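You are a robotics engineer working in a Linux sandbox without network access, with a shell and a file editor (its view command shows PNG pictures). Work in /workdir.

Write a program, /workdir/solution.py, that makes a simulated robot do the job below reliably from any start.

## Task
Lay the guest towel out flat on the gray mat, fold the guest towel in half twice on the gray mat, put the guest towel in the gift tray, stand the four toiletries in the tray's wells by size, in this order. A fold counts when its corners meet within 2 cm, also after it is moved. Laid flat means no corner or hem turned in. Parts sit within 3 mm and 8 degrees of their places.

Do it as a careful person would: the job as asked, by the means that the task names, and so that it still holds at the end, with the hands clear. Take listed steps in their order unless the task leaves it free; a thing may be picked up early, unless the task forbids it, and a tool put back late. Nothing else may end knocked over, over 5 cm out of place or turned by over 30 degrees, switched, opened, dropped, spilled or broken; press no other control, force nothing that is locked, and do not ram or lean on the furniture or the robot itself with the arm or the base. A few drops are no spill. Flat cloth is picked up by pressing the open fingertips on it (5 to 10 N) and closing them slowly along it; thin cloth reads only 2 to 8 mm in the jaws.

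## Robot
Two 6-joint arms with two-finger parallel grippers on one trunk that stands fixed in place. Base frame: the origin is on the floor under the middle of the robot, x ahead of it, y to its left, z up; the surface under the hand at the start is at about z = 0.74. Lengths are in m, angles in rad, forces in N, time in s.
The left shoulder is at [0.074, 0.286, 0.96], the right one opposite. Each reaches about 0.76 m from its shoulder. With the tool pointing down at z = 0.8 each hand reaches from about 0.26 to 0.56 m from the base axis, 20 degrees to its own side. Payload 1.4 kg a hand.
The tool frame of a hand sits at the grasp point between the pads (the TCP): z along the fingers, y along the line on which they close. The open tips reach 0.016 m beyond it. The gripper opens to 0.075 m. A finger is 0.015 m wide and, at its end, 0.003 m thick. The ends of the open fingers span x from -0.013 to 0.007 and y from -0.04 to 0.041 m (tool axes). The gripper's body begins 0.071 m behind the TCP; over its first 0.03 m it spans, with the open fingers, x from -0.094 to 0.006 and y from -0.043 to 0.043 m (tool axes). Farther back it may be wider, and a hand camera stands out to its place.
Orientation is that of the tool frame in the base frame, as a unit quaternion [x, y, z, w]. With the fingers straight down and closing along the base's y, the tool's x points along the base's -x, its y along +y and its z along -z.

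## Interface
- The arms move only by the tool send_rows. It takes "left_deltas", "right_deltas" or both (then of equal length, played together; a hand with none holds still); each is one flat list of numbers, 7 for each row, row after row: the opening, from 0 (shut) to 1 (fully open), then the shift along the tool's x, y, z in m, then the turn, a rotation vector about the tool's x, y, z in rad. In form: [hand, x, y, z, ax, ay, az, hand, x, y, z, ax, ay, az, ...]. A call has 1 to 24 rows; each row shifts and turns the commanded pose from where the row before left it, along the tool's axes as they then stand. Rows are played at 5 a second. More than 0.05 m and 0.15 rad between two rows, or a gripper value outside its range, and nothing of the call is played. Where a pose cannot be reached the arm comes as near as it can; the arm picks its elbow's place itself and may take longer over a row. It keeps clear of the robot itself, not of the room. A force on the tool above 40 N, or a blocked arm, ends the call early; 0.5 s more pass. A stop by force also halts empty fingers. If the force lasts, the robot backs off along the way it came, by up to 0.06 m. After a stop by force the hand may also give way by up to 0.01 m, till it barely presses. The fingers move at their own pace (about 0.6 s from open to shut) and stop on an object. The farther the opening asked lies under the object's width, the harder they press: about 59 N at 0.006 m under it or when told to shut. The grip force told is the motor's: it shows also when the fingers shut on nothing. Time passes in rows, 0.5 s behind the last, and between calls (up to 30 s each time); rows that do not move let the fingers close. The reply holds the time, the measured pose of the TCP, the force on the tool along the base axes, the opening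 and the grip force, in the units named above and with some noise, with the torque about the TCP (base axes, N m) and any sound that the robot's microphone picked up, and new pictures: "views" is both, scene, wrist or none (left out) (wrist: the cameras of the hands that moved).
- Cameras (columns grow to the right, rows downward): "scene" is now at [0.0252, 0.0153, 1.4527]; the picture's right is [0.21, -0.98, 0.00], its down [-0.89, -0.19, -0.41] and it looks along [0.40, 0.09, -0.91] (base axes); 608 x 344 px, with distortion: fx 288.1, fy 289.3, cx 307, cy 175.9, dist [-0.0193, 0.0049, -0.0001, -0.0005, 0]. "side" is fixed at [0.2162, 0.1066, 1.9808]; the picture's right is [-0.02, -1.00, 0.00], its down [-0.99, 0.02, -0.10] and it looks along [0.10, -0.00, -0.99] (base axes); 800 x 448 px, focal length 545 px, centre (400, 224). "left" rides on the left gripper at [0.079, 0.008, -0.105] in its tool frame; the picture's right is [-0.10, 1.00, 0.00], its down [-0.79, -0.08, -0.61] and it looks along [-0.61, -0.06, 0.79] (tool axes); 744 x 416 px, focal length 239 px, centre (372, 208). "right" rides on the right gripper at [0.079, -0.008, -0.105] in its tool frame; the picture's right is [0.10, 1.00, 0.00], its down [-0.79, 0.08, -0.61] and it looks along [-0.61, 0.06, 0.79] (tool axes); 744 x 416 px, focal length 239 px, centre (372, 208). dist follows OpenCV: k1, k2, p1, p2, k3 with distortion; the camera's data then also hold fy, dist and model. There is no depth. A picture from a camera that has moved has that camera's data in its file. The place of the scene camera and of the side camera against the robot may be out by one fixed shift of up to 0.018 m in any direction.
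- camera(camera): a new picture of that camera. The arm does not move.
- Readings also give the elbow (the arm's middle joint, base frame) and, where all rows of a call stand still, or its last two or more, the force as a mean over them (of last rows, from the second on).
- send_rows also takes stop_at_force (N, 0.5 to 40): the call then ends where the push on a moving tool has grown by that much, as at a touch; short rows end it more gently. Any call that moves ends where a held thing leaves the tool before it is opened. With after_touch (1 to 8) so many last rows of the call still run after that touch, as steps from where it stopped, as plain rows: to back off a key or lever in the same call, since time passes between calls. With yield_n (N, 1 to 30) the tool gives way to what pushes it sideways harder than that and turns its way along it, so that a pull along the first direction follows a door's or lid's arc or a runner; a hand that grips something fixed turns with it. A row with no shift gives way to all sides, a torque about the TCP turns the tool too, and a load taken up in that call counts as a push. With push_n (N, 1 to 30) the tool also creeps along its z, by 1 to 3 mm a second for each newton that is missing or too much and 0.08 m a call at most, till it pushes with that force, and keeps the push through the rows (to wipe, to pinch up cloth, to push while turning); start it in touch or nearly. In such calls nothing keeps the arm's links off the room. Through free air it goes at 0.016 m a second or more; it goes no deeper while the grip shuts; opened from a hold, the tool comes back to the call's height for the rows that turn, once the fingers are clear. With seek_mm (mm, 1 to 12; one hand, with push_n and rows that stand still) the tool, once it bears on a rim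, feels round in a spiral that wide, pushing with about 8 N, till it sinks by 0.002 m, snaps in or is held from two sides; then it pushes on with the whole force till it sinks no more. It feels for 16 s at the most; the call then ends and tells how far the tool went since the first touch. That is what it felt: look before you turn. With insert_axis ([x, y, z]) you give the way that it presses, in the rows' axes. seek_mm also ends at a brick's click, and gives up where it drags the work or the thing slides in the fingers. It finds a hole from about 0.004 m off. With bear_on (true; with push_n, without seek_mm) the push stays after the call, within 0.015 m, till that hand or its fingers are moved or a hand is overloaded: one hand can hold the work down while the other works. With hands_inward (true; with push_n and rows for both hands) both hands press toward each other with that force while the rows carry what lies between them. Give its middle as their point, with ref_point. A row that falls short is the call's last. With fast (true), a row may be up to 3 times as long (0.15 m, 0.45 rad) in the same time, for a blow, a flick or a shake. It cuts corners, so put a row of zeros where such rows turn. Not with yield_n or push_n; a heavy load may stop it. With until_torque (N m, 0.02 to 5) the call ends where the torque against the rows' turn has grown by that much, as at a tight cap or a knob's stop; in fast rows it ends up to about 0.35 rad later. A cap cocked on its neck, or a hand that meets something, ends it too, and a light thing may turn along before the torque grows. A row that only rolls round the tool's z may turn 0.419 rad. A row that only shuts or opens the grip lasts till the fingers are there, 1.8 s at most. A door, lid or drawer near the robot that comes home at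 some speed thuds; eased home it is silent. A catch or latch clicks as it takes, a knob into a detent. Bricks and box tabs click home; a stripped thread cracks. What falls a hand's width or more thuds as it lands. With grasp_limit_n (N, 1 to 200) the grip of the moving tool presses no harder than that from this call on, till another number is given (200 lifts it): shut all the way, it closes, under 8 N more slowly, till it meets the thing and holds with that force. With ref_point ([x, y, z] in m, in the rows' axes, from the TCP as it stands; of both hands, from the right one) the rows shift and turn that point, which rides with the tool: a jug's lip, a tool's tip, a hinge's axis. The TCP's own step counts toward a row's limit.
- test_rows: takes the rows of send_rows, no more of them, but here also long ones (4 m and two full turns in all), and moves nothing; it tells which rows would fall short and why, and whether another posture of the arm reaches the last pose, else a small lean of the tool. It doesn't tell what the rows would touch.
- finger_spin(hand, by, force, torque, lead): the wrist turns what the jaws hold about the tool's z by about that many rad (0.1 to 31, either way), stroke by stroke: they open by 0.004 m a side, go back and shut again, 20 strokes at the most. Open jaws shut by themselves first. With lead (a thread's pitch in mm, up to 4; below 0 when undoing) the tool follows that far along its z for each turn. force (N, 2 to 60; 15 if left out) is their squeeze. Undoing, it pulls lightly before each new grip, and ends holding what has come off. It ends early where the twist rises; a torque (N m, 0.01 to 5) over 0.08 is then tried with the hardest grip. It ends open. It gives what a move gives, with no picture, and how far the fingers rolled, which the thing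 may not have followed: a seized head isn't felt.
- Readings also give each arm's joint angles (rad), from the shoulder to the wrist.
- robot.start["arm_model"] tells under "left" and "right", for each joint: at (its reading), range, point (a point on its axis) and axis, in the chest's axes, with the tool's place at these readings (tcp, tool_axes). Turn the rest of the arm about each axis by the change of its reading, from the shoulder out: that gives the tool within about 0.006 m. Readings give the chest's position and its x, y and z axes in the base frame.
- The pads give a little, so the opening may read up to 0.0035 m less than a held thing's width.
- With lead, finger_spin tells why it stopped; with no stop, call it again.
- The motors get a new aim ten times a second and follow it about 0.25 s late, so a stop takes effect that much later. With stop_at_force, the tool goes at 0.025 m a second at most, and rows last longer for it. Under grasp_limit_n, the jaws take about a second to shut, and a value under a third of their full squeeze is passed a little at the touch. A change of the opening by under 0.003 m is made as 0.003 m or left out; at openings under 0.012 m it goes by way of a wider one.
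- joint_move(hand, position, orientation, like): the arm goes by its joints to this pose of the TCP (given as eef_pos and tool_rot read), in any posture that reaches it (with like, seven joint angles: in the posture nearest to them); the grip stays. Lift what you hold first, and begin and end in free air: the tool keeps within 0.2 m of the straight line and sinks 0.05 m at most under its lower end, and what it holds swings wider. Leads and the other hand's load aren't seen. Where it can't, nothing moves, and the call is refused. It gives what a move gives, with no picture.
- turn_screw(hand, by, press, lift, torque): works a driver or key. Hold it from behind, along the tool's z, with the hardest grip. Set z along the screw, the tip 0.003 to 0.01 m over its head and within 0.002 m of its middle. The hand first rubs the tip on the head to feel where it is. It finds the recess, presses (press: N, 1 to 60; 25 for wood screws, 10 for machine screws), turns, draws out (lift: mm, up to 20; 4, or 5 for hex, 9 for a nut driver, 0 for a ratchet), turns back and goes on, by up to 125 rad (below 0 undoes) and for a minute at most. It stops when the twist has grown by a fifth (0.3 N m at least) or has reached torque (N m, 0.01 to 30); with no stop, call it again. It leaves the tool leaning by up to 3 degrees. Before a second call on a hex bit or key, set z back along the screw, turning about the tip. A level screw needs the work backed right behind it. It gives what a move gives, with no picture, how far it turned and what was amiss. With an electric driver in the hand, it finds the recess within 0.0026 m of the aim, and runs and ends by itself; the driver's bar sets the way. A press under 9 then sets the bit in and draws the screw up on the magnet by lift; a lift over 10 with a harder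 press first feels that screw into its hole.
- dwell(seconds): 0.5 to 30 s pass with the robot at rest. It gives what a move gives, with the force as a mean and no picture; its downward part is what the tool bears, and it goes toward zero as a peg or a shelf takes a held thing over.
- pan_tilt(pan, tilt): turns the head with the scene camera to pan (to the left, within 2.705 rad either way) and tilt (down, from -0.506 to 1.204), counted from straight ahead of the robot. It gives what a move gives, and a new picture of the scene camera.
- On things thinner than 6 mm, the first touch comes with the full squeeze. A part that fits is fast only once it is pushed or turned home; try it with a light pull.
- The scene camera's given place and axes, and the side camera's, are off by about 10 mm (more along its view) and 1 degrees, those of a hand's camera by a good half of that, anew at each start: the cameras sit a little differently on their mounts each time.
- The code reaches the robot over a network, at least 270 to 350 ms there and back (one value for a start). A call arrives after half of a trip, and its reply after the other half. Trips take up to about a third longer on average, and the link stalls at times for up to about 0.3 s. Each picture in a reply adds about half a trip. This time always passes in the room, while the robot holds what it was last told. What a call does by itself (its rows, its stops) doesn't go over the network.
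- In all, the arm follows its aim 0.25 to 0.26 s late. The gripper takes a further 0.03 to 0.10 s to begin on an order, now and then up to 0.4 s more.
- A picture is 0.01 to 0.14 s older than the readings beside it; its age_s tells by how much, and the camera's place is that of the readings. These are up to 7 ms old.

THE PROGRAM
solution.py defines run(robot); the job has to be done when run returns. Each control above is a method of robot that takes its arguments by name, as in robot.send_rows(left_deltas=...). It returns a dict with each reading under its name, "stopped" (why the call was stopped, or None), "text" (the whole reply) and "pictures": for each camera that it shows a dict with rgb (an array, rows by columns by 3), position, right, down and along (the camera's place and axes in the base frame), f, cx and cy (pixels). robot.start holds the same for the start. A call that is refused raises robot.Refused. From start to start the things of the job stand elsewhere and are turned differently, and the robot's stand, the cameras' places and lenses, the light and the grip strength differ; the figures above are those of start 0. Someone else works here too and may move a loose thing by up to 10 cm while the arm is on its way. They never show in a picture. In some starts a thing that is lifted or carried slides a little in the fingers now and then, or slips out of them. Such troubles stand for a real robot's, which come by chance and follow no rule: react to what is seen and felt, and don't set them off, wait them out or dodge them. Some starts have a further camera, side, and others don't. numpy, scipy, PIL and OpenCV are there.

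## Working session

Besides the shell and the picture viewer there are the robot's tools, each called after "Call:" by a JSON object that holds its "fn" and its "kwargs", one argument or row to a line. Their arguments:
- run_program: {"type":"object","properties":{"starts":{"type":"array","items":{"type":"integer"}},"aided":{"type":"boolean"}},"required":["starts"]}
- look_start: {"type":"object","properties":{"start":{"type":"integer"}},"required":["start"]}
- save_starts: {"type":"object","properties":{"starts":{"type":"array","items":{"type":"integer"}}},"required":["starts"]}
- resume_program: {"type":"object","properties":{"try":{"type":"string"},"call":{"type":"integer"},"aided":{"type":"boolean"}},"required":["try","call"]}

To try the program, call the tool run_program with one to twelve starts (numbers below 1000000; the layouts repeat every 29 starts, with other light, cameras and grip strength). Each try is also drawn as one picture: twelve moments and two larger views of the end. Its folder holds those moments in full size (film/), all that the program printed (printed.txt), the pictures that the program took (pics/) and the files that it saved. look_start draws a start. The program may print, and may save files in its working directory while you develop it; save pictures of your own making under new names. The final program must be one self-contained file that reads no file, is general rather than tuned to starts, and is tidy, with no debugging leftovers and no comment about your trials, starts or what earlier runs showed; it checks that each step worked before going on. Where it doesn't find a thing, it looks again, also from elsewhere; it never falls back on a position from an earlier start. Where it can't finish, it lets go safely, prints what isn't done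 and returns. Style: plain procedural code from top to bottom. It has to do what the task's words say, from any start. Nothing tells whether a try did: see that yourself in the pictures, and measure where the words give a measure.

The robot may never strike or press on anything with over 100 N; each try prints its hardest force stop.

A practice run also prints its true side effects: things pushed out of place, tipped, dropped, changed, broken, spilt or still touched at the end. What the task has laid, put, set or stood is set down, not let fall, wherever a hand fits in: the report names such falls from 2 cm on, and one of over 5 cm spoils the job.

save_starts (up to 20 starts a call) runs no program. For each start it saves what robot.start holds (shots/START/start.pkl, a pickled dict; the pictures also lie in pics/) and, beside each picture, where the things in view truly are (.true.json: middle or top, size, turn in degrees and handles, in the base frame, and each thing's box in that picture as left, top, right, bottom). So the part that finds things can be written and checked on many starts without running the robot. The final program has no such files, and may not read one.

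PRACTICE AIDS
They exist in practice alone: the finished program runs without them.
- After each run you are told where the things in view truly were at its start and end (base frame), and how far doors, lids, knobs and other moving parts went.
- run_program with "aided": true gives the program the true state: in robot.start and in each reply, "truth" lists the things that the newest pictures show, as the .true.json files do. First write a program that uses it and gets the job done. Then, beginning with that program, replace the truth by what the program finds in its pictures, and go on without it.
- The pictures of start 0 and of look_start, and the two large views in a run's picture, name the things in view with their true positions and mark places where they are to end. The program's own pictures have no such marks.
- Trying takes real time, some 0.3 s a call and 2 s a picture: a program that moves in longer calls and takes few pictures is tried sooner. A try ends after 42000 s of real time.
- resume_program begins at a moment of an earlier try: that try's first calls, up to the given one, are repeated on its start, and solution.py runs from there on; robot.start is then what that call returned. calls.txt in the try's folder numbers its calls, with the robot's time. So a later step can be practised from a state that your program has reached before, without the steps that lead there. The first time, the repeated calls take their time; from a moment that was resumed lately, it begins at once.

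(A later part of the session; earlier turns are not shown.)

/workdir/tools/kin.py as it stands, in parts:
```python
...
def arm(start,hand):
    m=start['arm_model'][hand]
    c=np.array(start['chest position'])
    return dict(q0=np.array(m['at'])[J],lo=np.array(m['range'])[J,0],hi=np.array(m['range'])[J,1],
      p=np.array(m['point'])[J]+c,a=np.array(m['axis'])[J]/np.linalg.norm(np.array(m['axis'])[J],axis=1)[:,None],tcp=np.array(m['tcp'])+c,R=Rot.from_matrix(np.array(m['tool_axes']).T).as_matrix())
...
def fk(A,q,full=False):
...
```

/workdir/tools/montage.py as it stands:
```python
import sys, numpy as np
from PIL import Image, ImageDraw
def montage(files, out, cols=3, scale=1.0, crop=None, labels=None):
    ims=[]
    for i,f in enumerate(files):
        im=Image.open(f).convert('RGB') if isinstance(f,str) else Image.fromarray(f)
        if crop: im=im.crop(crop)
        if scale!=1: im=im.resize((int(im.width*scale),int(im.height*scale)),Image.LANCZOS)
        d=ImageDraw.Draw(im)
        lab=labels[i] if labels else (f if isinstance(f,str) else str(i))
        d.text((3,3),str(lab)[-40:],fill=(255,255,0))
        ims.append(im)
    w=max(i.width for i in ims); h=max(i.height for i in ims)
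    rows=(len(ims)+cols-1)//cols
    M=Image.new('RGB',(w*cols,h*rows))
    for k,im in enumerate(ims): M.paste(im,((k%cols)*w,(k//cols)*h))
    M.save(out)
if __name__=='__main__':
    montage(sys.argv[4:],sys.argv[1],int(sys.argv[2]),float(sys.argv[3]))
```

```bash
cd /workdir; ls runs; for d in $(ls -d runs/* | tail -3); do echo $d; cut -c1-220 $d/printed.txt; done
```

```text
003_start0
004_start0
004_start29
004_start58
runs/004_start0
 TOWEL [[0.353, 0.488, 0.743], [0.325, 0.331, 0.743], [0.294, 0.279, 0.743], [0.407, 0.476, 0.787]] open 0.31 top 0.799 edges [0.159 0.061 0.231 0.071]
mv t 2.1 left pos [0.2991 0.2993 0.9697] err [-0.9 -0.7 -0.3] rerr [0.2 0.2 1.4] F [-0.4, 0.0, -2.3] w 0.075 0.1 None
above t 6.2 left pos [0.3121 0.2838 0.7928] err [-6.6  2.3  1.8] rerr [0.6 1.3 0.6] F [0.3, 0.6, 2.2] w 0.04 0.0 None
touch t 8.7 left pos [0.3157 0.2842 0.763 ] err [-3.   2.7 14. ] rerr [0.8 0.4 0.4] F [-1.7, -0.7, 1.9] w 0.0399 0.0 stopped in row 2 (left hand): the force on the tool changed by as much as was asked; the commanded pose
close t 12.7 left pos [0.3225 0.285  0.7614] err [ 6.8  0.8 -1.6] rerr [ 1.  -1.1  0.2] F [1.3, -0.2, 13.5] w 0.0 45.4 None
carry t 14.5 left pos [0.3189 0.2785 0.8505] err [ 0.2 -3.  -5.5] rerr [-0.1 -1.3 -0.3] F [-0.7, 1.1, -4.0] w 0.0 45.2 None
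lifted TOWEL [[0.354, 0.487, 0.743], [0.322, 0.332, 0.743], [0.298, 0.273, 0.743], [0.409, 0.472, 0.788]] open 0.31 top 0.796 edges [0.158 0.064 0.232 0.073]
carry t 17.8 left pos [0.4956 0.2175 0.769 ] err [-6.4 -0.5  1. ] rerr [ 0.3  0.3 -0.3] F [-0.3, 0.8, 3.4] w 0.0 45.4 None
placed TOWEL [[0.354, 0.487, 0.743], [0.322, 0.332, 0.743], [0.298, 0.273, 0.743], [0.409, 0.472, 0.788]] open 0.31 top 0.796 edges [0.158 0.064 0.232 0.073]
rel t 20.6 left pos [0.5037 0.2137 0.8404] err [ 1.7 -4.3 -7.6] rerr [-0.2 -1.6 -0.4] F [1.3, -0.5, -2.3] w 0.0449 0.1 None
look t 23.9 left pos [0.2991 0.3479 0.9984] err [-0.9 -2.1 -1.6] rerr [ 1.1 -0.8 -0.7] F [3.2, 1.0, 1.7] w 0.0725 0.1 None
 TOWEL [[0.354, 0.487, 0.743], [0.322, 0.332, 0.743], [0.298, 0.273, 0.743], [0.409, 0.472, 0.788]] open 0.31 top 0.796 edges [0.158 0.064 0.232 0.073]
above t 26.9 left pos [0.3869 0.4457 0.8305] err [-6.7 -6.6 -0.5] rerr [-0.9  1.   0.4] F [-0.2, -1.4, 1.7] w 0.04 0.1 None
touch t 30.7 left pos [0.3894 0.448  0.7707] err [-4.2 -4.3 21.7] rerr [-0.4  0.4  0.4] F [-1.2, -1.8, -0.7] w 0.04 0.0 stopped in row 3 (left hand): the force on the tool changed by as much as was asked; the commanded p
close t 33.5 left pos [0.3917 0.451  0.7671] err [ 2.3  3.  -3.6] rerr [ 0.7 -0.2  0.2] F [1.0, -0.4, 4.2] w 0.0193 3.0 stopped in row 6 (left hand): the held thing left the tool; the commanded pose is now the measured o
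carry t 35.4 left pos [0.3962 0.4524 0.8529] err [ 2.6  0.1 -3.1] rerr [ 0.5 -0.2  0.2] F [1.3, -0.6, -3.4] w 0.0064 42.2 None
lifted TOWEL [[0.396, 0.536, 0.801], [0.325, 0.369, 0.774], [0.299, 0.307, 0.743], [0.406, 0.464, 0.825]] open 0.3 top 0.856 edges [0.183 0.074 0.207 0.077]
carry t 38.3 left pos [0.4947 0.479  0.7725] err [-6.1 -2.5  4.6] rerr [0.1 1.1 0.2] F [-0.4, -0.4, 7.5] w 0.0064 42.5 None
placed TOWEL [[0.519, 0.558, 0.745], [0.399, 0.456, 0.757], [0.333, 0.392, 0.743], [0.505, 0.496, 0.757]] open 0.39 top 0.781 edges [0.158 0.093 0.201 0.065]
rel t 40.5 left pos [0.5067 0.4833 0.8462] err [ 5.9  1.8 -1.7] rerr [ 1.  -1.5  0.3] F [2.0, 1.3, -2.5] w 0.0447 0.1 None
look t 42.9 left pos [0.3032 0.3504 0.9976] err [ 3.2  0.4 -2.4] rerr [ 1.3 -1.2 -1.2] F [2.6, 1.0, 1.9] w 0.075 0.1 None
 TOWEL [[0.5, 0.602, 0.743], [0.398, 0.456, 0.756], [0.332, 0.392, 0.743], [0.523, 0.512, 0.757]] open 0.43 top 0.782 edges [0.179 0.093 0.226 0.094]
327.1707389354706
runs/004_start29
 TOWEL [[0.353, 0.488, 0.743], [0.325, 0.332, 0.743], [0.294, 0.279, 0.743], [0.407, 0.476, 0.787]] open 0.31 top 0.799 edges [0.158 0.061 0.231 0.071]
mv t 2.1 left pos [0.298  0.2993 0.9697] err [-2.  -0.7 -0.3] rerr [0.2 0.3 1.3] F [2.9, -0.9, 0.2] w 0.0749 0.0 None
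above t 4.6 left pos [0.4166 0.4541 0.8359] err [-2.9 -0.1  4.9] rerr [-0.1  0.7 -0.6] F [-0.7, 0.4, 2.5] w 0.0394 0.0 None
touch t 8.9 left pos [0.4183 0.4535 0.7652] err [-1.2 -0.7 16.2] rerr [-0.4  0.6 -0.3] F [-1.3, 0.3, 1.7] w 0.0394 0.0 stopped in row 3 (left hand): the force on the tool changed by as much as was asked; the commanded po
close t 16.9 left pos [0.4198 0.4491 0.7625] err [ 1.5 -4.4 -2.7] rerr [-1.8 -0.   0.1] F [2.3, 0.4, 10.2] w 0.007 21.8 None
carry t 18.8 left pos [0.423  0.46   0.8468] err [ 3.5  5.8 -9.2] rerr [-0.1 -0.9  0.5] F [1.8, 0.4, -4.4] w 0.0067 19.5 None
lifted TOWEL [[0.406, 0.502, 0.752], [0.326, 0.362, 0.781], [0.318, 0.3, 0.743], [0.415, 0.456, 0.828]] open 0.29 top 0.86 edges [0.164 0.073 0.202 0.089]
carry t 21.4 left pos [0.4954 0.4857 0.7696] err [-5.4  4.2  1.7] rerr [-0.7  1.1 -0.3] F [0.4, 0.3, 9.4] w 0.0064 19.1 None
placed TOWEL [[0.483, 0.537, 0.743], [0.344, 0.456, 0.772], [0.312, 0.398, 0.744], [0.486, 0.485, 0.752]] open 0.36 top 0.794 edges [0.163 0.072 0.195 0.053]
rel t 23.8 left pos [0.5065 0.4911 0.8391] err [ 5.7  9.6 -8.8] rerr [ 1.  -1.2 -0.5] F [-1.3, 0.1, -1.8] w 0.0451 0.1 None
look t 26.3 left pos [0.3043 0.3573 0.995 ] err [ 4.3  7.3 -5. ] rerr [ 0.4 -0.9  1. ] F [1.8, 1.1, 3.2] w 0.0749 0.1 None
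 TOWEL [[0.485, 0.55, 0.743], [0.351, 0.46, 0.769], [0.312, 0.402, 0.745], [0.495, 0.516, 0.758]] open 0.39 top 0.795 edges [0.163 0.074 0.216 0.038]
above t 29.7 left pos [0.326  0.4205 0.7884] err [-5.4  2.8 -2.6] rerr [-0.8  1.3  0.6] F [-0.6, 0.2, 3.4] w 0.04 0.0 None
touch t 32.0 left pos [0.3302 0.4226 0.767 ] err [-1.2  4.9 18. ] rerr [-0.6  0.6  0.4] F [3.6, -1.3, 0.8] w 0.04 0.0 stopped in row 2 (left hand): the force on the tool changed by as much as was asked; the commanded pos
close t 39.9 left pos [0.3354 0.4271 0.7641] err [ 5.2  4.5 -2.9] rerr [ 1.  -0.9  0.1] F [-1.2, 0.1, 8.5] w 0.0045 8.6 None
carry t 41.7 left pos [0.3315 0.4178 0.8514] err [ 0.1  0.1 -4.6] rerr [ 0.7 -0.9 -0.6] F [0.3, 1.4, -3.3] w 0.0042 6.8 None
lifted TOWEL [[0.477, 0.556, 0.743], [0.288, 0.416, 0.743], [0.317, 0.409, 0.818], [0.487, 0.517, 0.759]] open 0.38 top 0.845 edges [0.235 0.081 0.21  0.043]
carry t 45.7 left pos [0.4961 0.217  0.7687] err [-5.9 -1.   0.7] rerr [ 0.5  0.8 -0.6] F [-0.8, 0.9, 4.0] w 0.0045 6.8 None
placed TOWEL [[0.478, 0.553, 0.743], [0.285, 0.419, 0.743], [0.477, 0.21, 0.751], [0.491, 0.385, 0.762]] open 0.64 top 0.781 edges [0.235 0.284 0.176 0.17 ]
rel t 62.3 left pos [0.5048 0.2161 0.8414] err [ 2.8 -1.9 -6.6] rerr [-0.2 -1.4 -0.3] F [2.0, 0.3, -2.4] w 0.0454 0.1 None
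look t 64.7 left pos [0.3018 0.3507 0.997 ] err [ 1.8  0.7 -3. ] rerr [ 1.1 -0.7 -0.5] F [3.8, 0.9, 2.4] w 0.0749 0.0 None
 TOWEL [[0.478, 0.552, 0.743], [0.282, 0.421, 0.743], [0.489, 0.144, 0.748], [0.493, 0.37, 0.759]] open 0.71 top 0.779 edges [0.236 0.346 0.226 0.183]
623.4826786518097
runs/004_start58
 TOWEL [[0.353, 0.488, 0.743], [0.325, 0.331, 0.743], [0.294, 0.279, 0.743], [0.407, 0.476, 0.787]] open 0.31 top 0.799 edges [0.159 0.061 0.231 0.071]
mv t 2.1 left pos [0.2976 0.2987 0.9695] err [-2.4 -1.3 -0.5] rerr [0.2 0.1 1.5] F [-4.8, 0.3, -2.8] w 0.0751 0.0 None
above t 4.2 left pos [0.312  0.2828 0.7939] err [-6.7  1.3  2.9] rerr [ 0.3  1.3 -0.5] F [-0.2, 1.2, 1.5] w 0.0396 0.1 None
touch t 7.1 left pos [0.3165 0.2825 0.7601] err [-2.2  1.  11.1] rerr [ 0.3  0.6 -0.5] F [-1.1, 1.7, 2.2] w 0.0396 0.1 stopped in row 2 (left hand): the force on the tool changed by as much as was asked; the commanded po
close t 15.9 left pos [0.316  0.283  0.7587] err [-0.5  0.5 -1.4] rerr [ 0.5  0.6 -0.3] F [2.9, 1.2, 8.7] w 0.0052 11.7 None
carry t 17.8 left pos [0.3259 0.2815 0.8496] err [ 7.2 -0.  -6.4] rerr [ 0.4 -1.  -0.3] F [0.5, 0.0, -3.7] w 0.0048 10.5 None
lifted TOWEL [[0.353, 0.487, 0.743], [0.324, 0.331, 0.743], [0.303, 0.275, 0.838], [0.402, 0.471, 0.786]] open 0.28 top 0.851 edges [0.159 0.112 0.226 0.067]
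carry t 21.2 left pos [0.5016 0.2189 0.7682] err [-0.4  0.9  0.2] rerr [ 0.4  0.7 -0.3] F [-0.9, 0.9, 2.8] w 0.0048 10.0 None
placed TOWEL [[0.356, 0.487, 0.743], [0.322, 0.331, 0.743], [0.477, 0.216, 0.758], [0.433, 0.415, 0.777]] open 0.38 top 0.785 edges [0.16  0.194 0.205 0.111]
rel t 24.1 left pos [0.512  0.2154 0.8394] err [10.  -2.6 -8.6] rerr [-0.3 -1.5 -0.2] F [0.1, 0.6, -2.5] w 0.0448 0.1 None
look t 26.5 left pos [0.3065 0.3497 0.9968] err [ 6.5 -0.3 -3.2] rerr [ 0.5 -0.6  1.6] F [2.9, -0.1, 2.0] w 0.0747 0.0 None
 TOWEL [[0.356, 0.487, 0.743], [0.322, 0.331, 0.743], [0.507, 0.197, 0.759], [0.433, 0.416, 0.776]] open 0.39 top 0.785 edges [0.16  0.229 0.232 0.11 ]
above t 30.1 left pos [0.4205 0.3914 0.8297] err [-1.5 -2.1 -1.3] rerr [-0.2  0.7 -0.7] F [0.4, -0.9, 3.3] w 0.04 0.0 None
touch t 34.4 left pos [0.4243 0.3914 0.7633] err [ 2.3 -2.1 14.3] rerr [-0.5  0.1 -0.4] F [0.2, 0.2, 1.6] w 0.04 0.0 stopped in row 3 (left hand): the force on the tool changed by as much as was asked; the commanded pose
close t 42.8 left pos [0.4227 0.3899 0.76  ] err [-1.6 -1.5 -3.3] rerr [-0.8  0.2 -0.3] F [2.4, 2.1, 10.0] w 0.0067 16.2 None
carry t 44.7 left pos [0.4277 0.3963 0.8486] err [ 5.7  2.8 -7.4] rerr [ 0.3 -0.9  0.1] F [-0.5, -0.7, -3.9] w 0.0056 9.0 None
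lifted TOWEL [[0.358, 0.501, 0.743], [0.31, 0.351, 0.743], [0.475, 0.219, 0.77], [0.481, 0.441, 0.81]] open 0.36 top 0.852 edges [0.157 0.213 0.226 0.152]
carry t 47.7 left pos [0.498  0.4809 0.7689] err [-2.8 -0.6  1. ] rerr [-0.5  1.3  0.4] F [-0.7, -1.6, 5.2] w 0.0056 8.6 None
placed TOWEL [[0.408, 0.542, 0.743], [0.382, 0.391, 0.743], [0.44, 0.301, 0.772], [0.562, 0.41, 0.743]] open 0.31 top 0.793 edges [0.153 0.111 0.166 0.203]
rel t 50.5 left pos [0.5093 0.4844 0.8391] err [ 8.5  2.9 -8.8] rerr [ 0.2 -1.3  0.2] F [1.1, 0.5, -2.5] w 0.0451 0.1 None
look t 53.4 left pos [0.3055 0.353  0.9944] err [ 5.5  3.  -5.6] rerr [ 0.3 -0.6  1.5] F [2.6, 0.9, 2.0] w 0.0751 0.1 None
 TOWEL [[0.4, 0.545, 0.743], [0.38, 0.392, 0.743], [0.441, 0.311, 0.77], [0.561, 0.418, 0.743]] open 0.32 top 0.8 edges [0.154 0.105 0.163 0.205]
505.8387517929077
```

```bash
cd /workdir; ls runs/004_start29/pics | grep png | tr '\n' ' '; python3 tools/montage.py tmp/m.png 4 0.66 runs/004_start29/pics/0[0-9][0-9]_left.png runs/004_start58/pics/0[0-9][0-9]_left.png;  python3 tools/montage.py tmp/m2.png 4 1.6 runs/004_start29/pics/0[0-9][0-9]_side.png; python3 - <<'E'
import sys,glob; sys.path.insert(0,'tools')
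from montage import montage
f=sorted(glob.glob('runs/004_start29/pics/*_side.png'))+sorted(glob.glob('runs/004_start58/pics/*_side.png'))
print(f)
montage(f,'tmp/m2.png',4,0.6)
E
```

```text
000_left.png 000_right.png 000_scene.png 000_side.png 002_left.png 005_left.png 007_left.png 007_scene.png 008_left.png 008_scene.png 010_left.png 010_scene.png 011_left.png 014_left.png 016_left.png 016_scene.png 017_left.png 017_scene.png 020_left.png 020_scene.png ['runs/004_start29/pics/000_side.png', 'runs/004_start58/pics/000_side.png']
```

View /workdir/tmp/m.png

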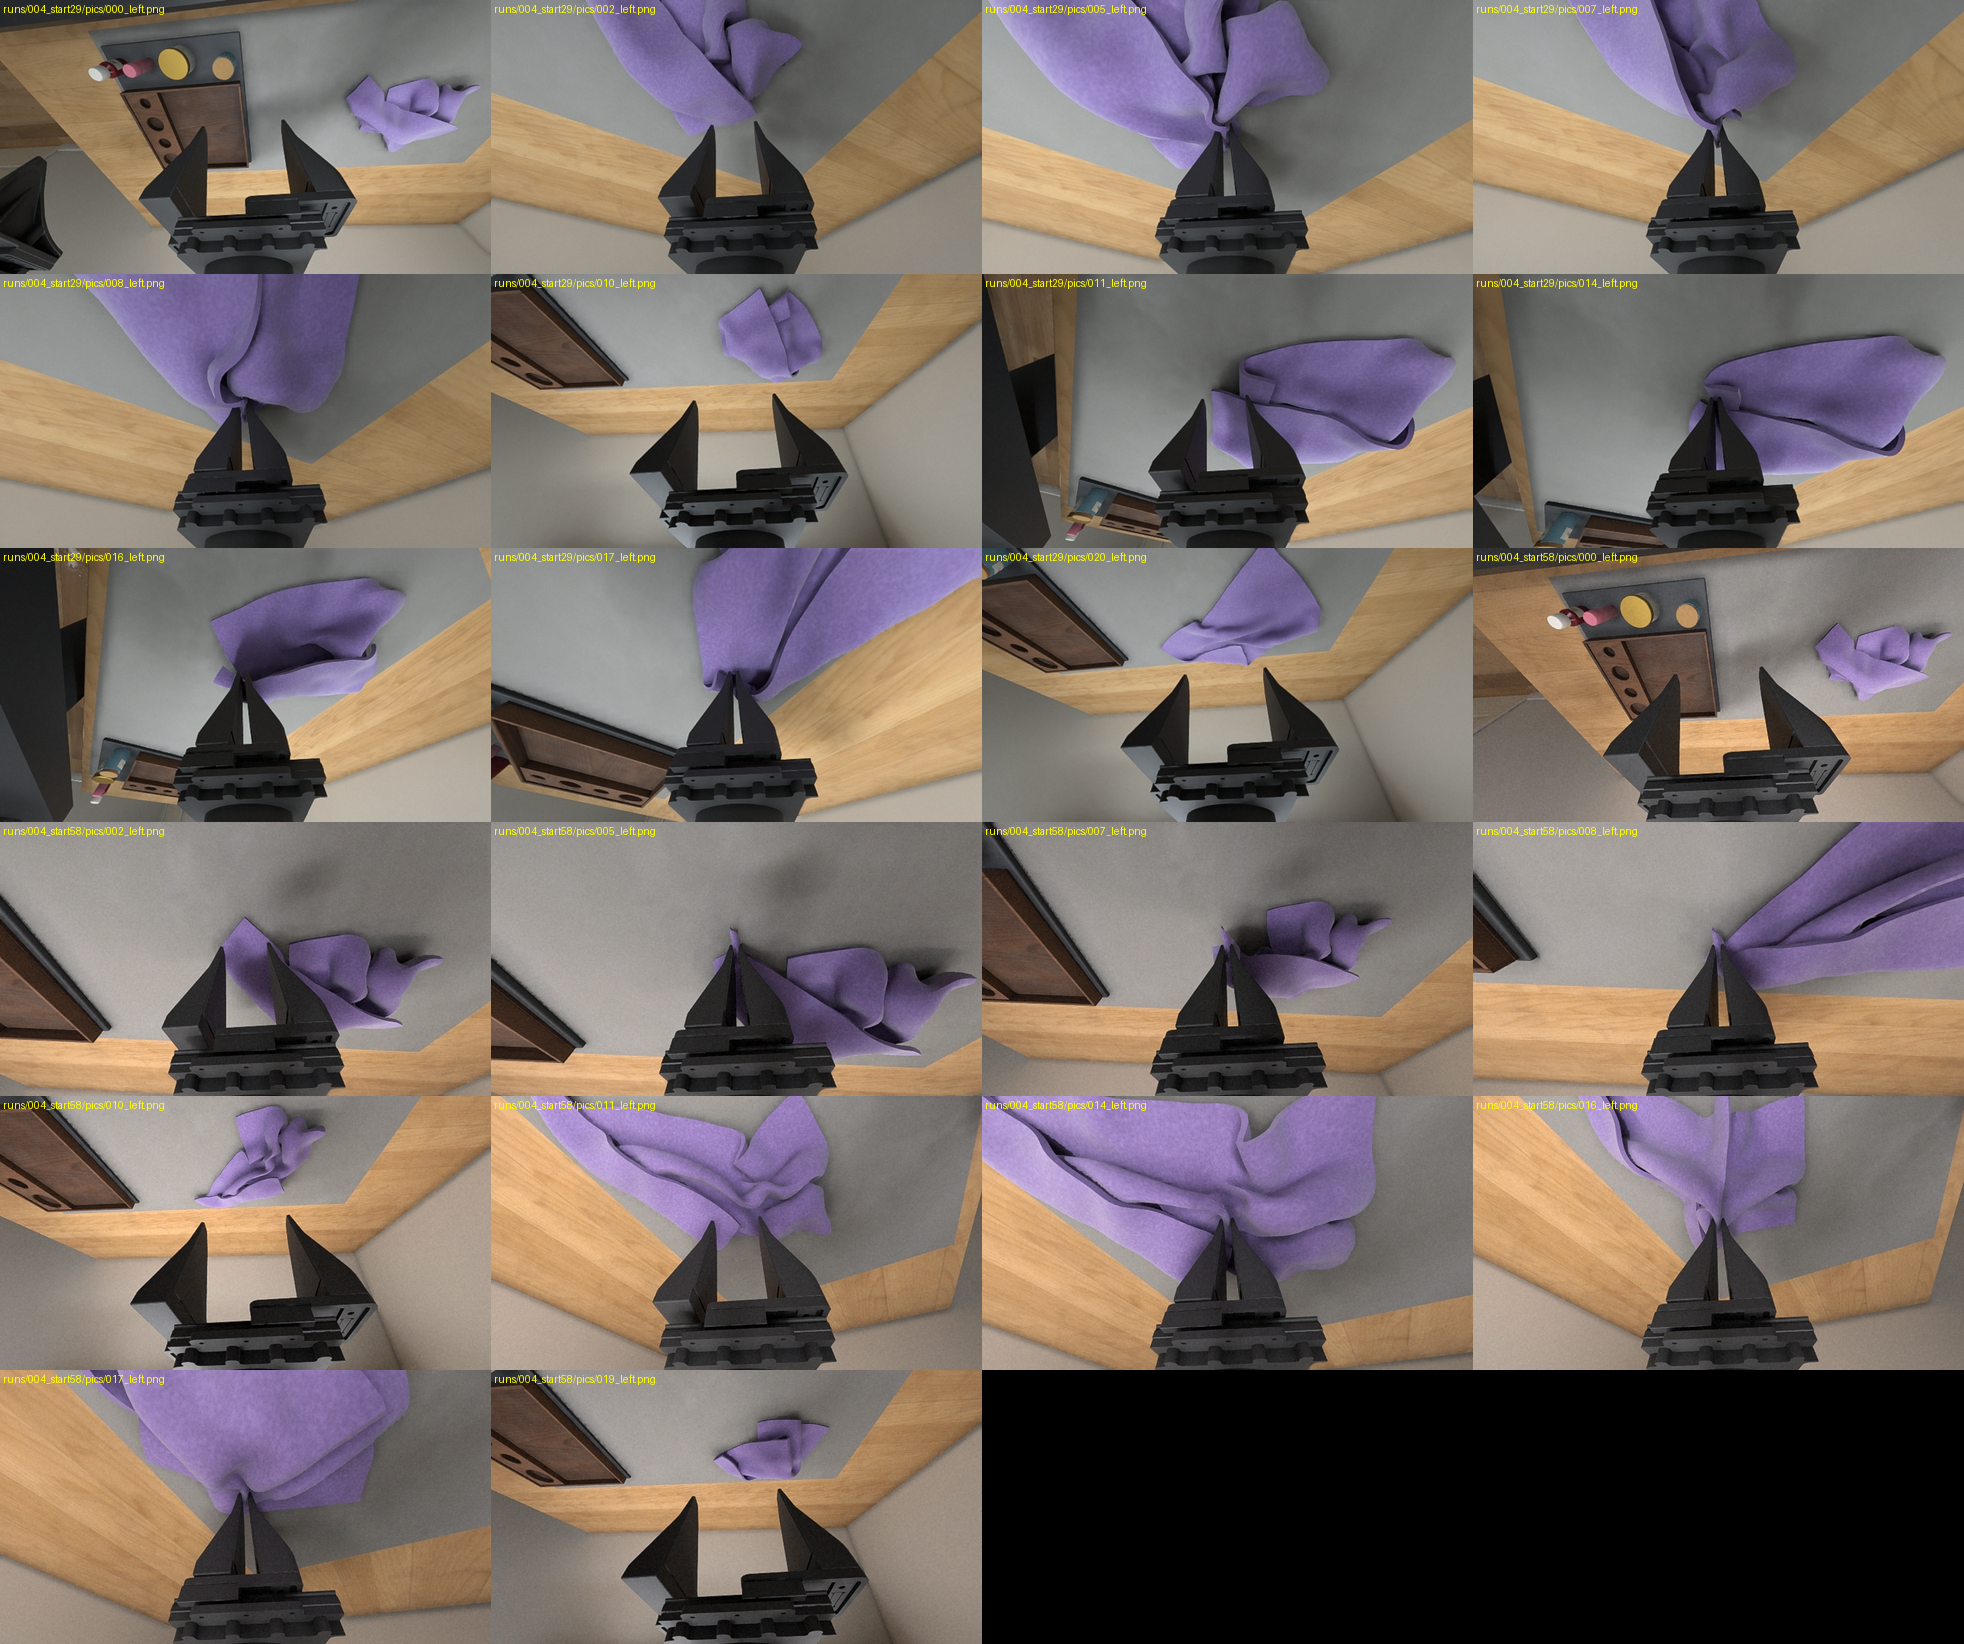

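```bash
cd /workdir; cat > tools/viz.py <<'E'
import numpy as np, json, cv2, pickle, glob
from PIL import Image
def loadpic(f):
    d=json.load(open(f[:-4]+'.json')); d={k:(np.array(v) if isinstance(v,list) else v) for k,v in d.items()}
    d['rgb']=np.array(Image.open(f).convert('RGB')); return d
def truth(i):
    T={}
    for c in ['scene','left','right','side']:
        try: t=json.load(open(f'/workdir/shots/{i%29}/pics/000_{c}.true.json'))
        except: continue
        for th in t['things']: T[th['name']+('_top' if 'top' in th else '')]=th
    return T
def proj(pic,P):
    P=np.atleast_2d(P)-pic['position']
    x=P@pic['right'];y=P@pic['down'];z=P@pic['along']
    z=np.where(z<1e-3,np.nan,z)
    x=x/z;y=y/z
    if 'dist' in pic:
        k1,k2,p1,p2,k3=pic['dist'];r=x*x+y*y;g=1+k1*r+k2*r*r+k3*r**3
        x,y=x*g+2*p1*x*y+p2*(r+2*x*x),y*g+p1*(r+2*y*y)+2*p2*x*y
    return np.c_[x*pic['f']+pic['cx'],y*pic.get('fy',pic['f'])+pic['cy']]
def rect(c,size,yaw,z):
    a=np.radians(yaw);u=np.array([np.cos(a),np.sin(a),0]);v=np.array([-np.sin(a),np.cos(a),0])
    c=np.array([c[0],c[1],z]);k=[c+u*size[0]/2*i+v*size[1]/2*j for i,j in[(1,1),(1,-1),(-1,-1),(-1,1),(1,1)]]
    return np.concatenate([np.linspace(k[i],k[i+1],30) for i in range(4)])
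def line(im,uv,col,s=1):
    for a,b in zip(uv[:-1],uv[1:]):
        if np.isfinite(a).all() and np.isfinite(b).all() and abs(a).max()<3000 and abs(b).max()<3000:
            cv2.line(im,tuple(np.round(((a+.5)*s-.5)*16).astype(int)),tuple(np.round(((b+.5)*s-.5)*16).astype(int)),col,1,cv2.LINE_AA,4)
def overlay(pic,T):
    im=pic['rgb'].copy()
    m=T['gray mat_top'];line(im,proj(pic,rect(m['top'],m['size'],m['yaw'],0.74)),(255,0,0))
    m=T['gift tray'];line(im,proj(pic,rect(m['centre'],m['size'],m['yaw'],0.774)),(0,255,0))
    for k in ['hand cream pot','bath salts tube','rose oil vial','balm stick']:
        t=T[k];a=np.linspace(0,6.3,30)
        line(im,proj(pic,np.c_[t['centre'][0]+np.cos(a)*t['size'][0]/2,t['centre'][1]+np.sin(a)*t['size'][0]/2,a*0+t['foot_top_z'][1]]),(0,255,255))
    return im
E
python3 - <<'E'
import sys; sys.path.insert(0,'tools')
from viz import *; from montage import montage
ims=[]
for i in [0,2,5,8]:
    for c in ['left','right','scene']:
        ims.append(overlay(loadpic(f'shots/{i}/pics/000_{c}.png'),truth(i)))
montage(ims,'tmp/m.png',3,0.85)
E
```

```text
(no output)
```

View /workdir/tmp/m.png

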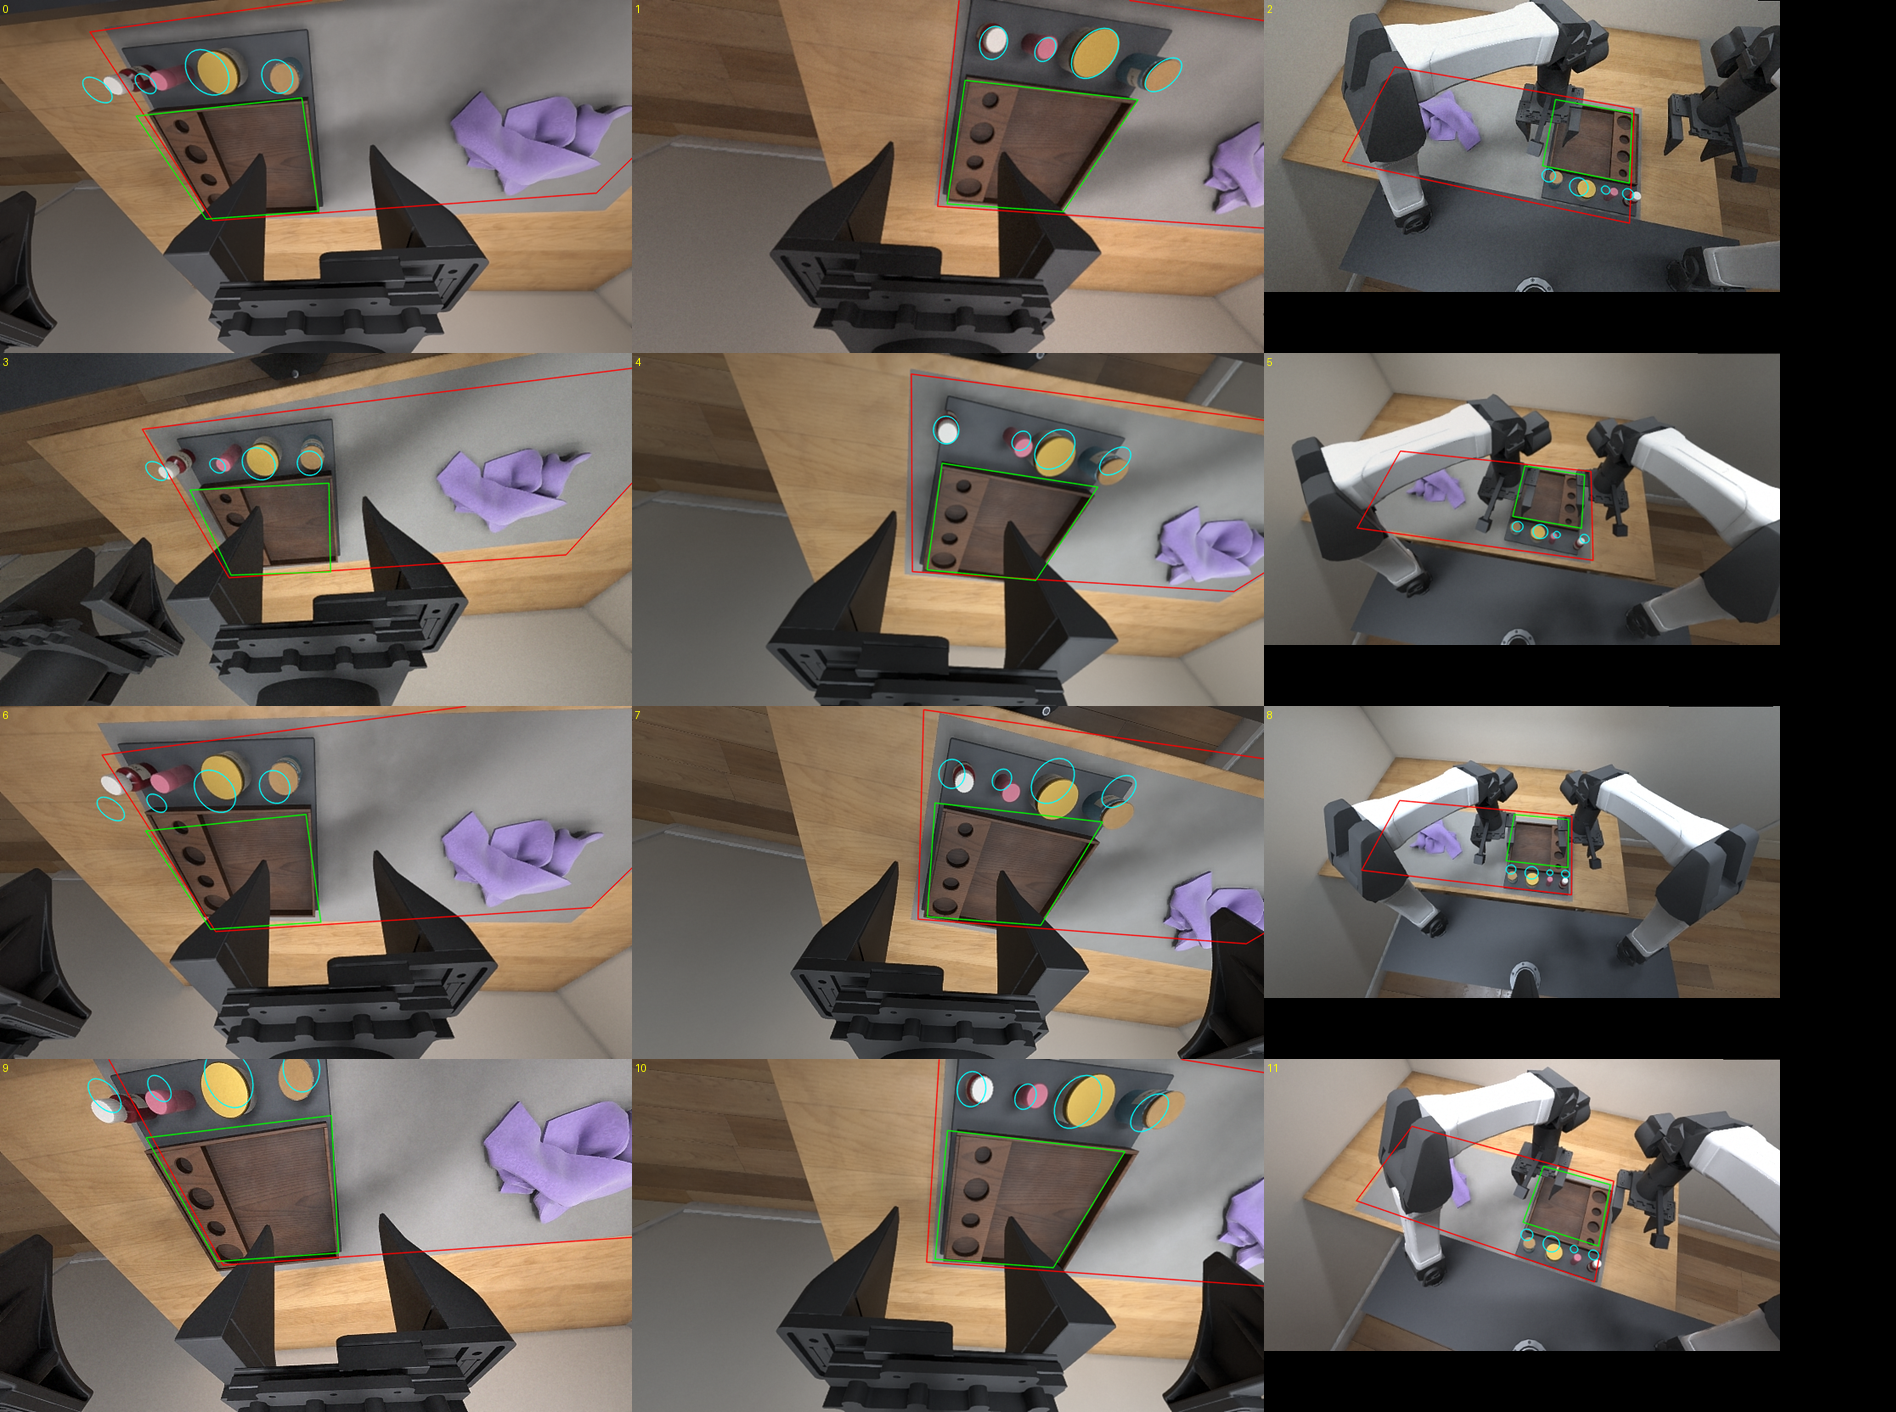

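```bash
cd /workdir; python3 - <<'E'
import sys; sys.path.insert(0,'tools')
from viz import *; from montage import montage
ims=[]
for f,b in [('runs/003_start0/pics/011_left.png',(280,150,480,250)),('runs/003_start0/pics/019_left.png',(280,150,480,250)),('runs/004_start29/pics/010_left.png',(270,160,470,260)),('shots/3/pics/000_right.png',(270,140,470,240))]:
    a=np.array(Image.open(f).convert('RGB').crop(b).resize((900,450),Image.BICUBIC)).astype(float)
    ims.append((255*(a/255)**0.7).astype('uint8'))
montage(ims,'tmp/m.png',2,1)
E
```

```text
(no output)
```

View /workdir/tmp/m.png

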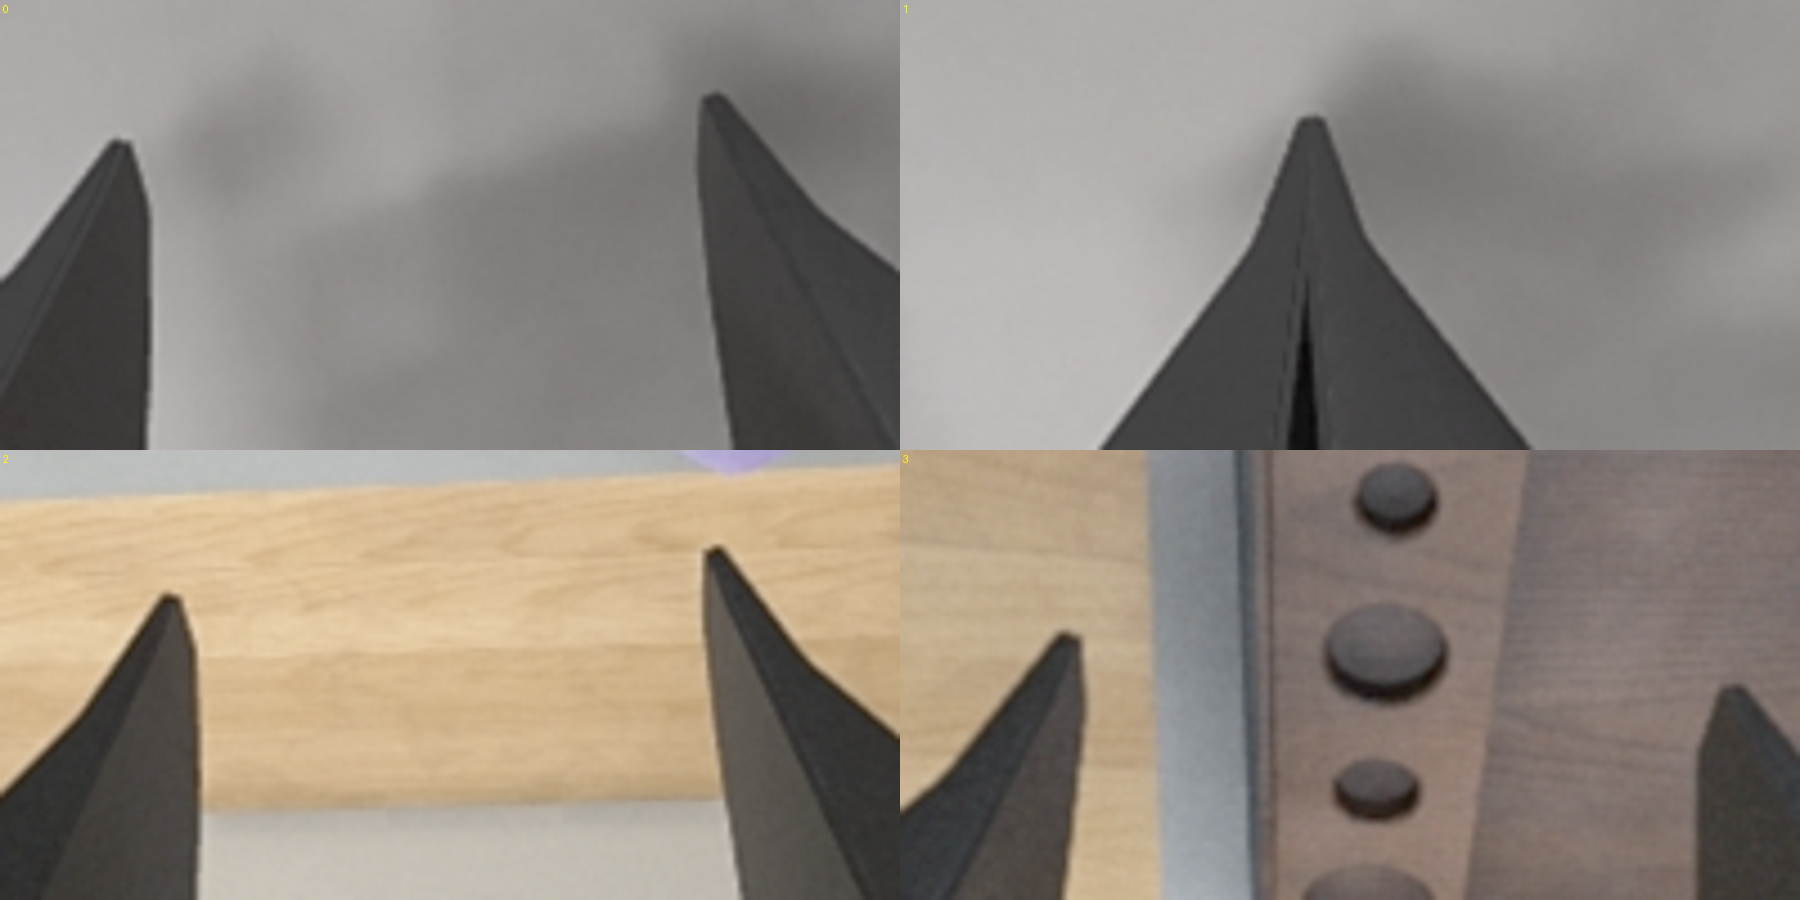

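```bash
cd /workdir; mkdir -p src; cat > src/a_base.py <<'E'
import numpy as np
import cv2
from scipy import ndimage
from scipy.spatial.transform import Rotation

HANDS = ("left", "right")
SIDE = {"left": 1.0, "right": -1.0}
UP = np.array([0.0, 0.0, 1.0])
JAW = 0.075
TIP = 0.016


def unit(v):
    v = np.asarray(v, float)
    return v / max(np.linalg.norm(v), 1e-12)


def turn(vector):
    return Rotation.from_rotvec(vector).as_matrix()


def turn_vector(matrix):
    return Rotation.from_matrix(matrix).as_rotvec()


def wrap(angle, period=2 * np.pi):
    return (angle + period / 2) % period - period / 2


def heading(v):
    return float(np.arctan2(v[1], v[0]))


def ray2(angle):
    return np.array([np.cos(angle), np.sin(angle)])


def at(xy, z):
    return np.array([xy[0], xy[1], z], float)


# ---------------------------------------------------------------- the arms

LOW = np.array([-2.58, -1.535, 0.035, -1.535, 0.035, -2.059])
HIGH = np.array([3.02, 2.059, 3.054, 1.535, 3.106, 2.059])


def arm_base(hand):
    return np.array([0.06, 0.3 * SIDE[hand]])


def tool_axes(yaw, tilt=0.0, toward=0.0):
    """Fingers down, turned by yaw, then leaned so that they point toward a heading."""
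    lean = turn(np.array([np.sin(toward), -np.cos(toward), 0.0]) * tilt)
    return lean @ turn(UP * yaw) @ np.diag([-1.0, 1.0, -1.0])


def joint_angles(hand, p, R):
    """Joint angles for tool poses (any leading shape), and the arm's spare length."""
    wrist = p - R @ np.array([0.044, 0.0, 0.1664])
    d = wrist[..., :2] - arm_base(hand)
    azimuth = np.arctan2(d[..., 1], d[..., 0])
    out = np.stack([np.cos(azimuth), np.sin(azimuth), 0 * azimuth], -1)
    across = np.cross(UP, out)
    z = R[..., 2]
    pitch = np.arctan2((z * out).sum(-1), z[..., 2]) % (2 * np.pi)
    hinge = out * np.cos(pitch)[..., None] - UP * np.sin(pitch)[..., None]
    swing = np.arcsin(np.clip((z * across).sum(-1), -1, 1))
    roll = np.arctan2(-(hinge * R[..., 1]).sum(-1), (hinge * R[..., 0]).sum(-1))
    r = np.linalg.norm(d, axis=-1) - 0.02 - 0.074 * np.sin(pitch)
    h = wrist[..., 2] - 0.96 - 0.074 * np.cos(pitch)
    upper, fore, crook = 0.264, np.hypot(0.245, 0.06), np.arctan2(0.06, 0.245)
    span = np.hypot(r, h)
    bend = np.arccos(np.clip((span ** 2 - upper ** 2 - fore ** 2) / (2 * upper * fore), -1, 1))
    shoulder = np.arctan2(r, h) - np.arctan2(fore * np.sin(bend), upper + fore * np.cos(bend))
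    elbow = bend + crook
    s = SIDE[hand]
    q = np.stack([-s * azimuth, shoulder, elbow, pitch - shoulder - elbow, np.pi / 2 + s * swing, -s * roll], -1)
    return q, upper + fore - span


def reach_margin(hand, p, R):
    """How far inside its limits the arm is at these poses, in rad; below zero is out of reach."""
    q, spare = joint_angles(hand, p, R)
    return np.minimum(np.minimum(q - LOW, HIGH - q).min(-1), spare * 10)
E
python3 - <<'E'
import sys; sys.path.insert(0,'tools')
from kin import *
exec(open('src/a_base.py').read())
s=pickle.load(open('shots/0/start.pkl','rb'))
np.set_printoptions(precision=4,suppress=True)
rng=np.random.default_rng(0)
for h in HANDS:
    A=arm(s,h)
    for k in range(4):
        q=A['q0']+rng.uniform(-.5,.5,6)
        p,R=fk(A,q)
        print(q, joint_angles(h,p,R)[0]-q)
E
cat > tmp/tips.py <<'E'
import sys; sys.path.insert(0,'tools')
from viz import *; from montage import montage
exec(open('src/a_base.py').read())
def find_tips(rgb):
    v=cv2.GaussianBlur(rgb.astype(np.float32),(0,0),0.7).max(2)
    finger=np.median(v[255:285,270:295])
    tips=[]
    for x0,x1 in((265,365),(385,485)):
        roi=v[140:260,x0:x1]
        light=np.percentile(roi,80); dark=np.percentile(roi,10)
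        m=roi<dark+0.45*(light-dark)
        lab,n=ndimage.label(m)
        ids=lab[-1][lab[-1]>0]
        if len(ids)==0: return None
        m=lab==np.bincount(ids).argmax()
        ys,xs=np.nonzero(m)
        top=ys.min()
        if top==0: return None
        x=xs[ys<=top+2].mean()
        col=ndimage.map_coordinates(roi,[np.arange(top-4,top+4.01,0.1),np.full(81,x)],order=1)
        y=top-4+0.1*np.argmax(col<(col[0]+col[-1])/2)
        tips.append((x+x0,y+140))
    return np.array(tips)
res=[]
for i in range(40):
  s=pickle.load(open(f'shots/{i}/start.pkl','rb'))
  for h in HANDS:
    pic=s['pictures'][h]
    t=find_tips(pic['rgb'])
    if t is None: continue
    R=Rotation.from_quat(s[h+'_tool_rot']).as_matrix();p=np.array(s[h+'_eef_pos'])
    C=R.T@np.c_[pic['right'],pic['down'],pic['along']];c=R.T@(pic['position']-p)
    d=np.c_[(t-[pic['cx'],pic['cy']])/pic['f'],[1,1]]@C.T
    # solve s1*d1 - s0*d0 = (0,w,0)
    sol,*_=np.linalg.lstsq(np.c_[-d[0],d[1]],np.array([0,0.077,0]),rcond=None)
    mid=c+(sol[0]*d[0]+sol[1]*d[1])/2
    rr=np.linalg.norm(sol[1]*d[1]-sol[0]*d[0]-[0,0.077,0])
    res.append([*mid,rr])
    if i<6: print(i,h,t.round(1).tolist(),np.round(mid*1000,1),round(rr*1000,2),c.round(4))
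res=np.array(res)*1000;ok=res[:,3]<1.5;print(ok.sum(),len(ok),np.median(res[ok],0),res[ok].mean(0),res[ok].std(0))
print(C,c)
E
python3 tmp/tips.py
```

```text
[0.9365 0.1267 0.987  0.8461 1.8897 1.2041] [ 0.0001  0.0009 -0.0013  0.0006  0.0001  0.0001]
[0.9062 0.5864 1.4896 1.7647 1.8922 0.2941] [ 0.0001  0.0005 -0.001   0.0006 -0.0001  0.0001]
[ 1.1569 -0.1095  1.6757  1.0052  1.9396  0.8328] [ 0.      0.0005 -0.0005  0.0001 -0.      0.0001]
[0.5993 0.2796 0.9743 0.9539 1.747  0.9385] [ 0.0002  0.0009 -0.0014  0.0007  0.0001  0.0002]
[ 0.2505 -0.0767  2.3277  1.7465  1.7481  0.2763] [-0.0004  0.0005 -0.0008  0.0002  0.0004 -0.0002]
[ 0.3235 -0.0715  1.4656  1.4872  1.5879 -0.0639] [-0.0003  0.0004 -0.0009  0.0005 -0.0001 -0.0003]
[ 0.1209  0.4291  2.2645  1.1235  1.6341 -0.0523] [-0.0002  0.0002 -0.0008  0.0006  0.0002 -0.0002]
[ 0.2294 -0.1225  1.7221  1.656   1.2897  0.249 ] [-0.0005  0.0006 -0.001   0.0006  0.0001 -0.0006]
0 left [[306.0, 180.4], [438.5, 170.3]] [ 9.8  1.6 16. ] 0.81 [ 0.0791  0.0089 -0.1048]
0 right [[304.0, 166.3], [437.6, 178.5]] [11.7 -0.5 16. ] 0.46 [ 0.0789 -0.0073 -0.1048]
2 left [[284.9, 159.6], [429.7, 168.5]] [21.6 -6.5  8.1] 11.44 [ 0.0789  0.0072 -0.1048]
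2 right [[307.2, 185.6], [445.0, 197.4]] [5.3 1.8 5.8] 0.4 [ 0.0787 -0.0084 -0.1047]
3 left [[269.8, 175.2], [443.6, 169.8]] [ 28.7  -5.1 -12.1] 4.21 [ 0.0795  0.0073 -0.105 ]
3 right [[306.2, 180.1], [455.1, 191.7]] [14.3  3.1 -0.5] 0.35 [ 0.0794 -0.0086 -0.1047]
4 left [[363.6, 153.9], [444.0, 173.4]] [-21.2  26.8  86. ] 24.3 [ 0.0793  0.0086 -0.1047]
4 right [[308.7, 180.0], [440.0, 191.3]] [ 4.8  2.8 13.5] 0.07 [ 0.0792 -0.0066 -0.1046]
5 left [[309.9, 180.8], [442.8, 169.6]] [ 9.4  3.3 15.8] 0.01 [ 0.0785  0.0084 -0.1049]
5 right [[309.7, 182.4], [435.5, 193.4]] [-0.2  1.5 18. ] 0.32 [ 0.0785 -0.0072 -0.1046]
49 71 [ 7.10202662 -0.14183731 14.74712844  0.33994983] [ 6.66023622 -0.31687192 14.04613172  0.39726301] [5.78403178 3.43365448 8.37237507 0.33107886]
[[ 9.75577363e-02 -7.86783869e-01 -6.09514833e-01]
 [ 9.95268946e-01  7.74796596e-02  5.93637139e-02]
 [ 5.50018049e-04 -6.12390697e-01  7.90549270e-01]] [ 0.07928626 -0.00701339 -0.10442194]
```

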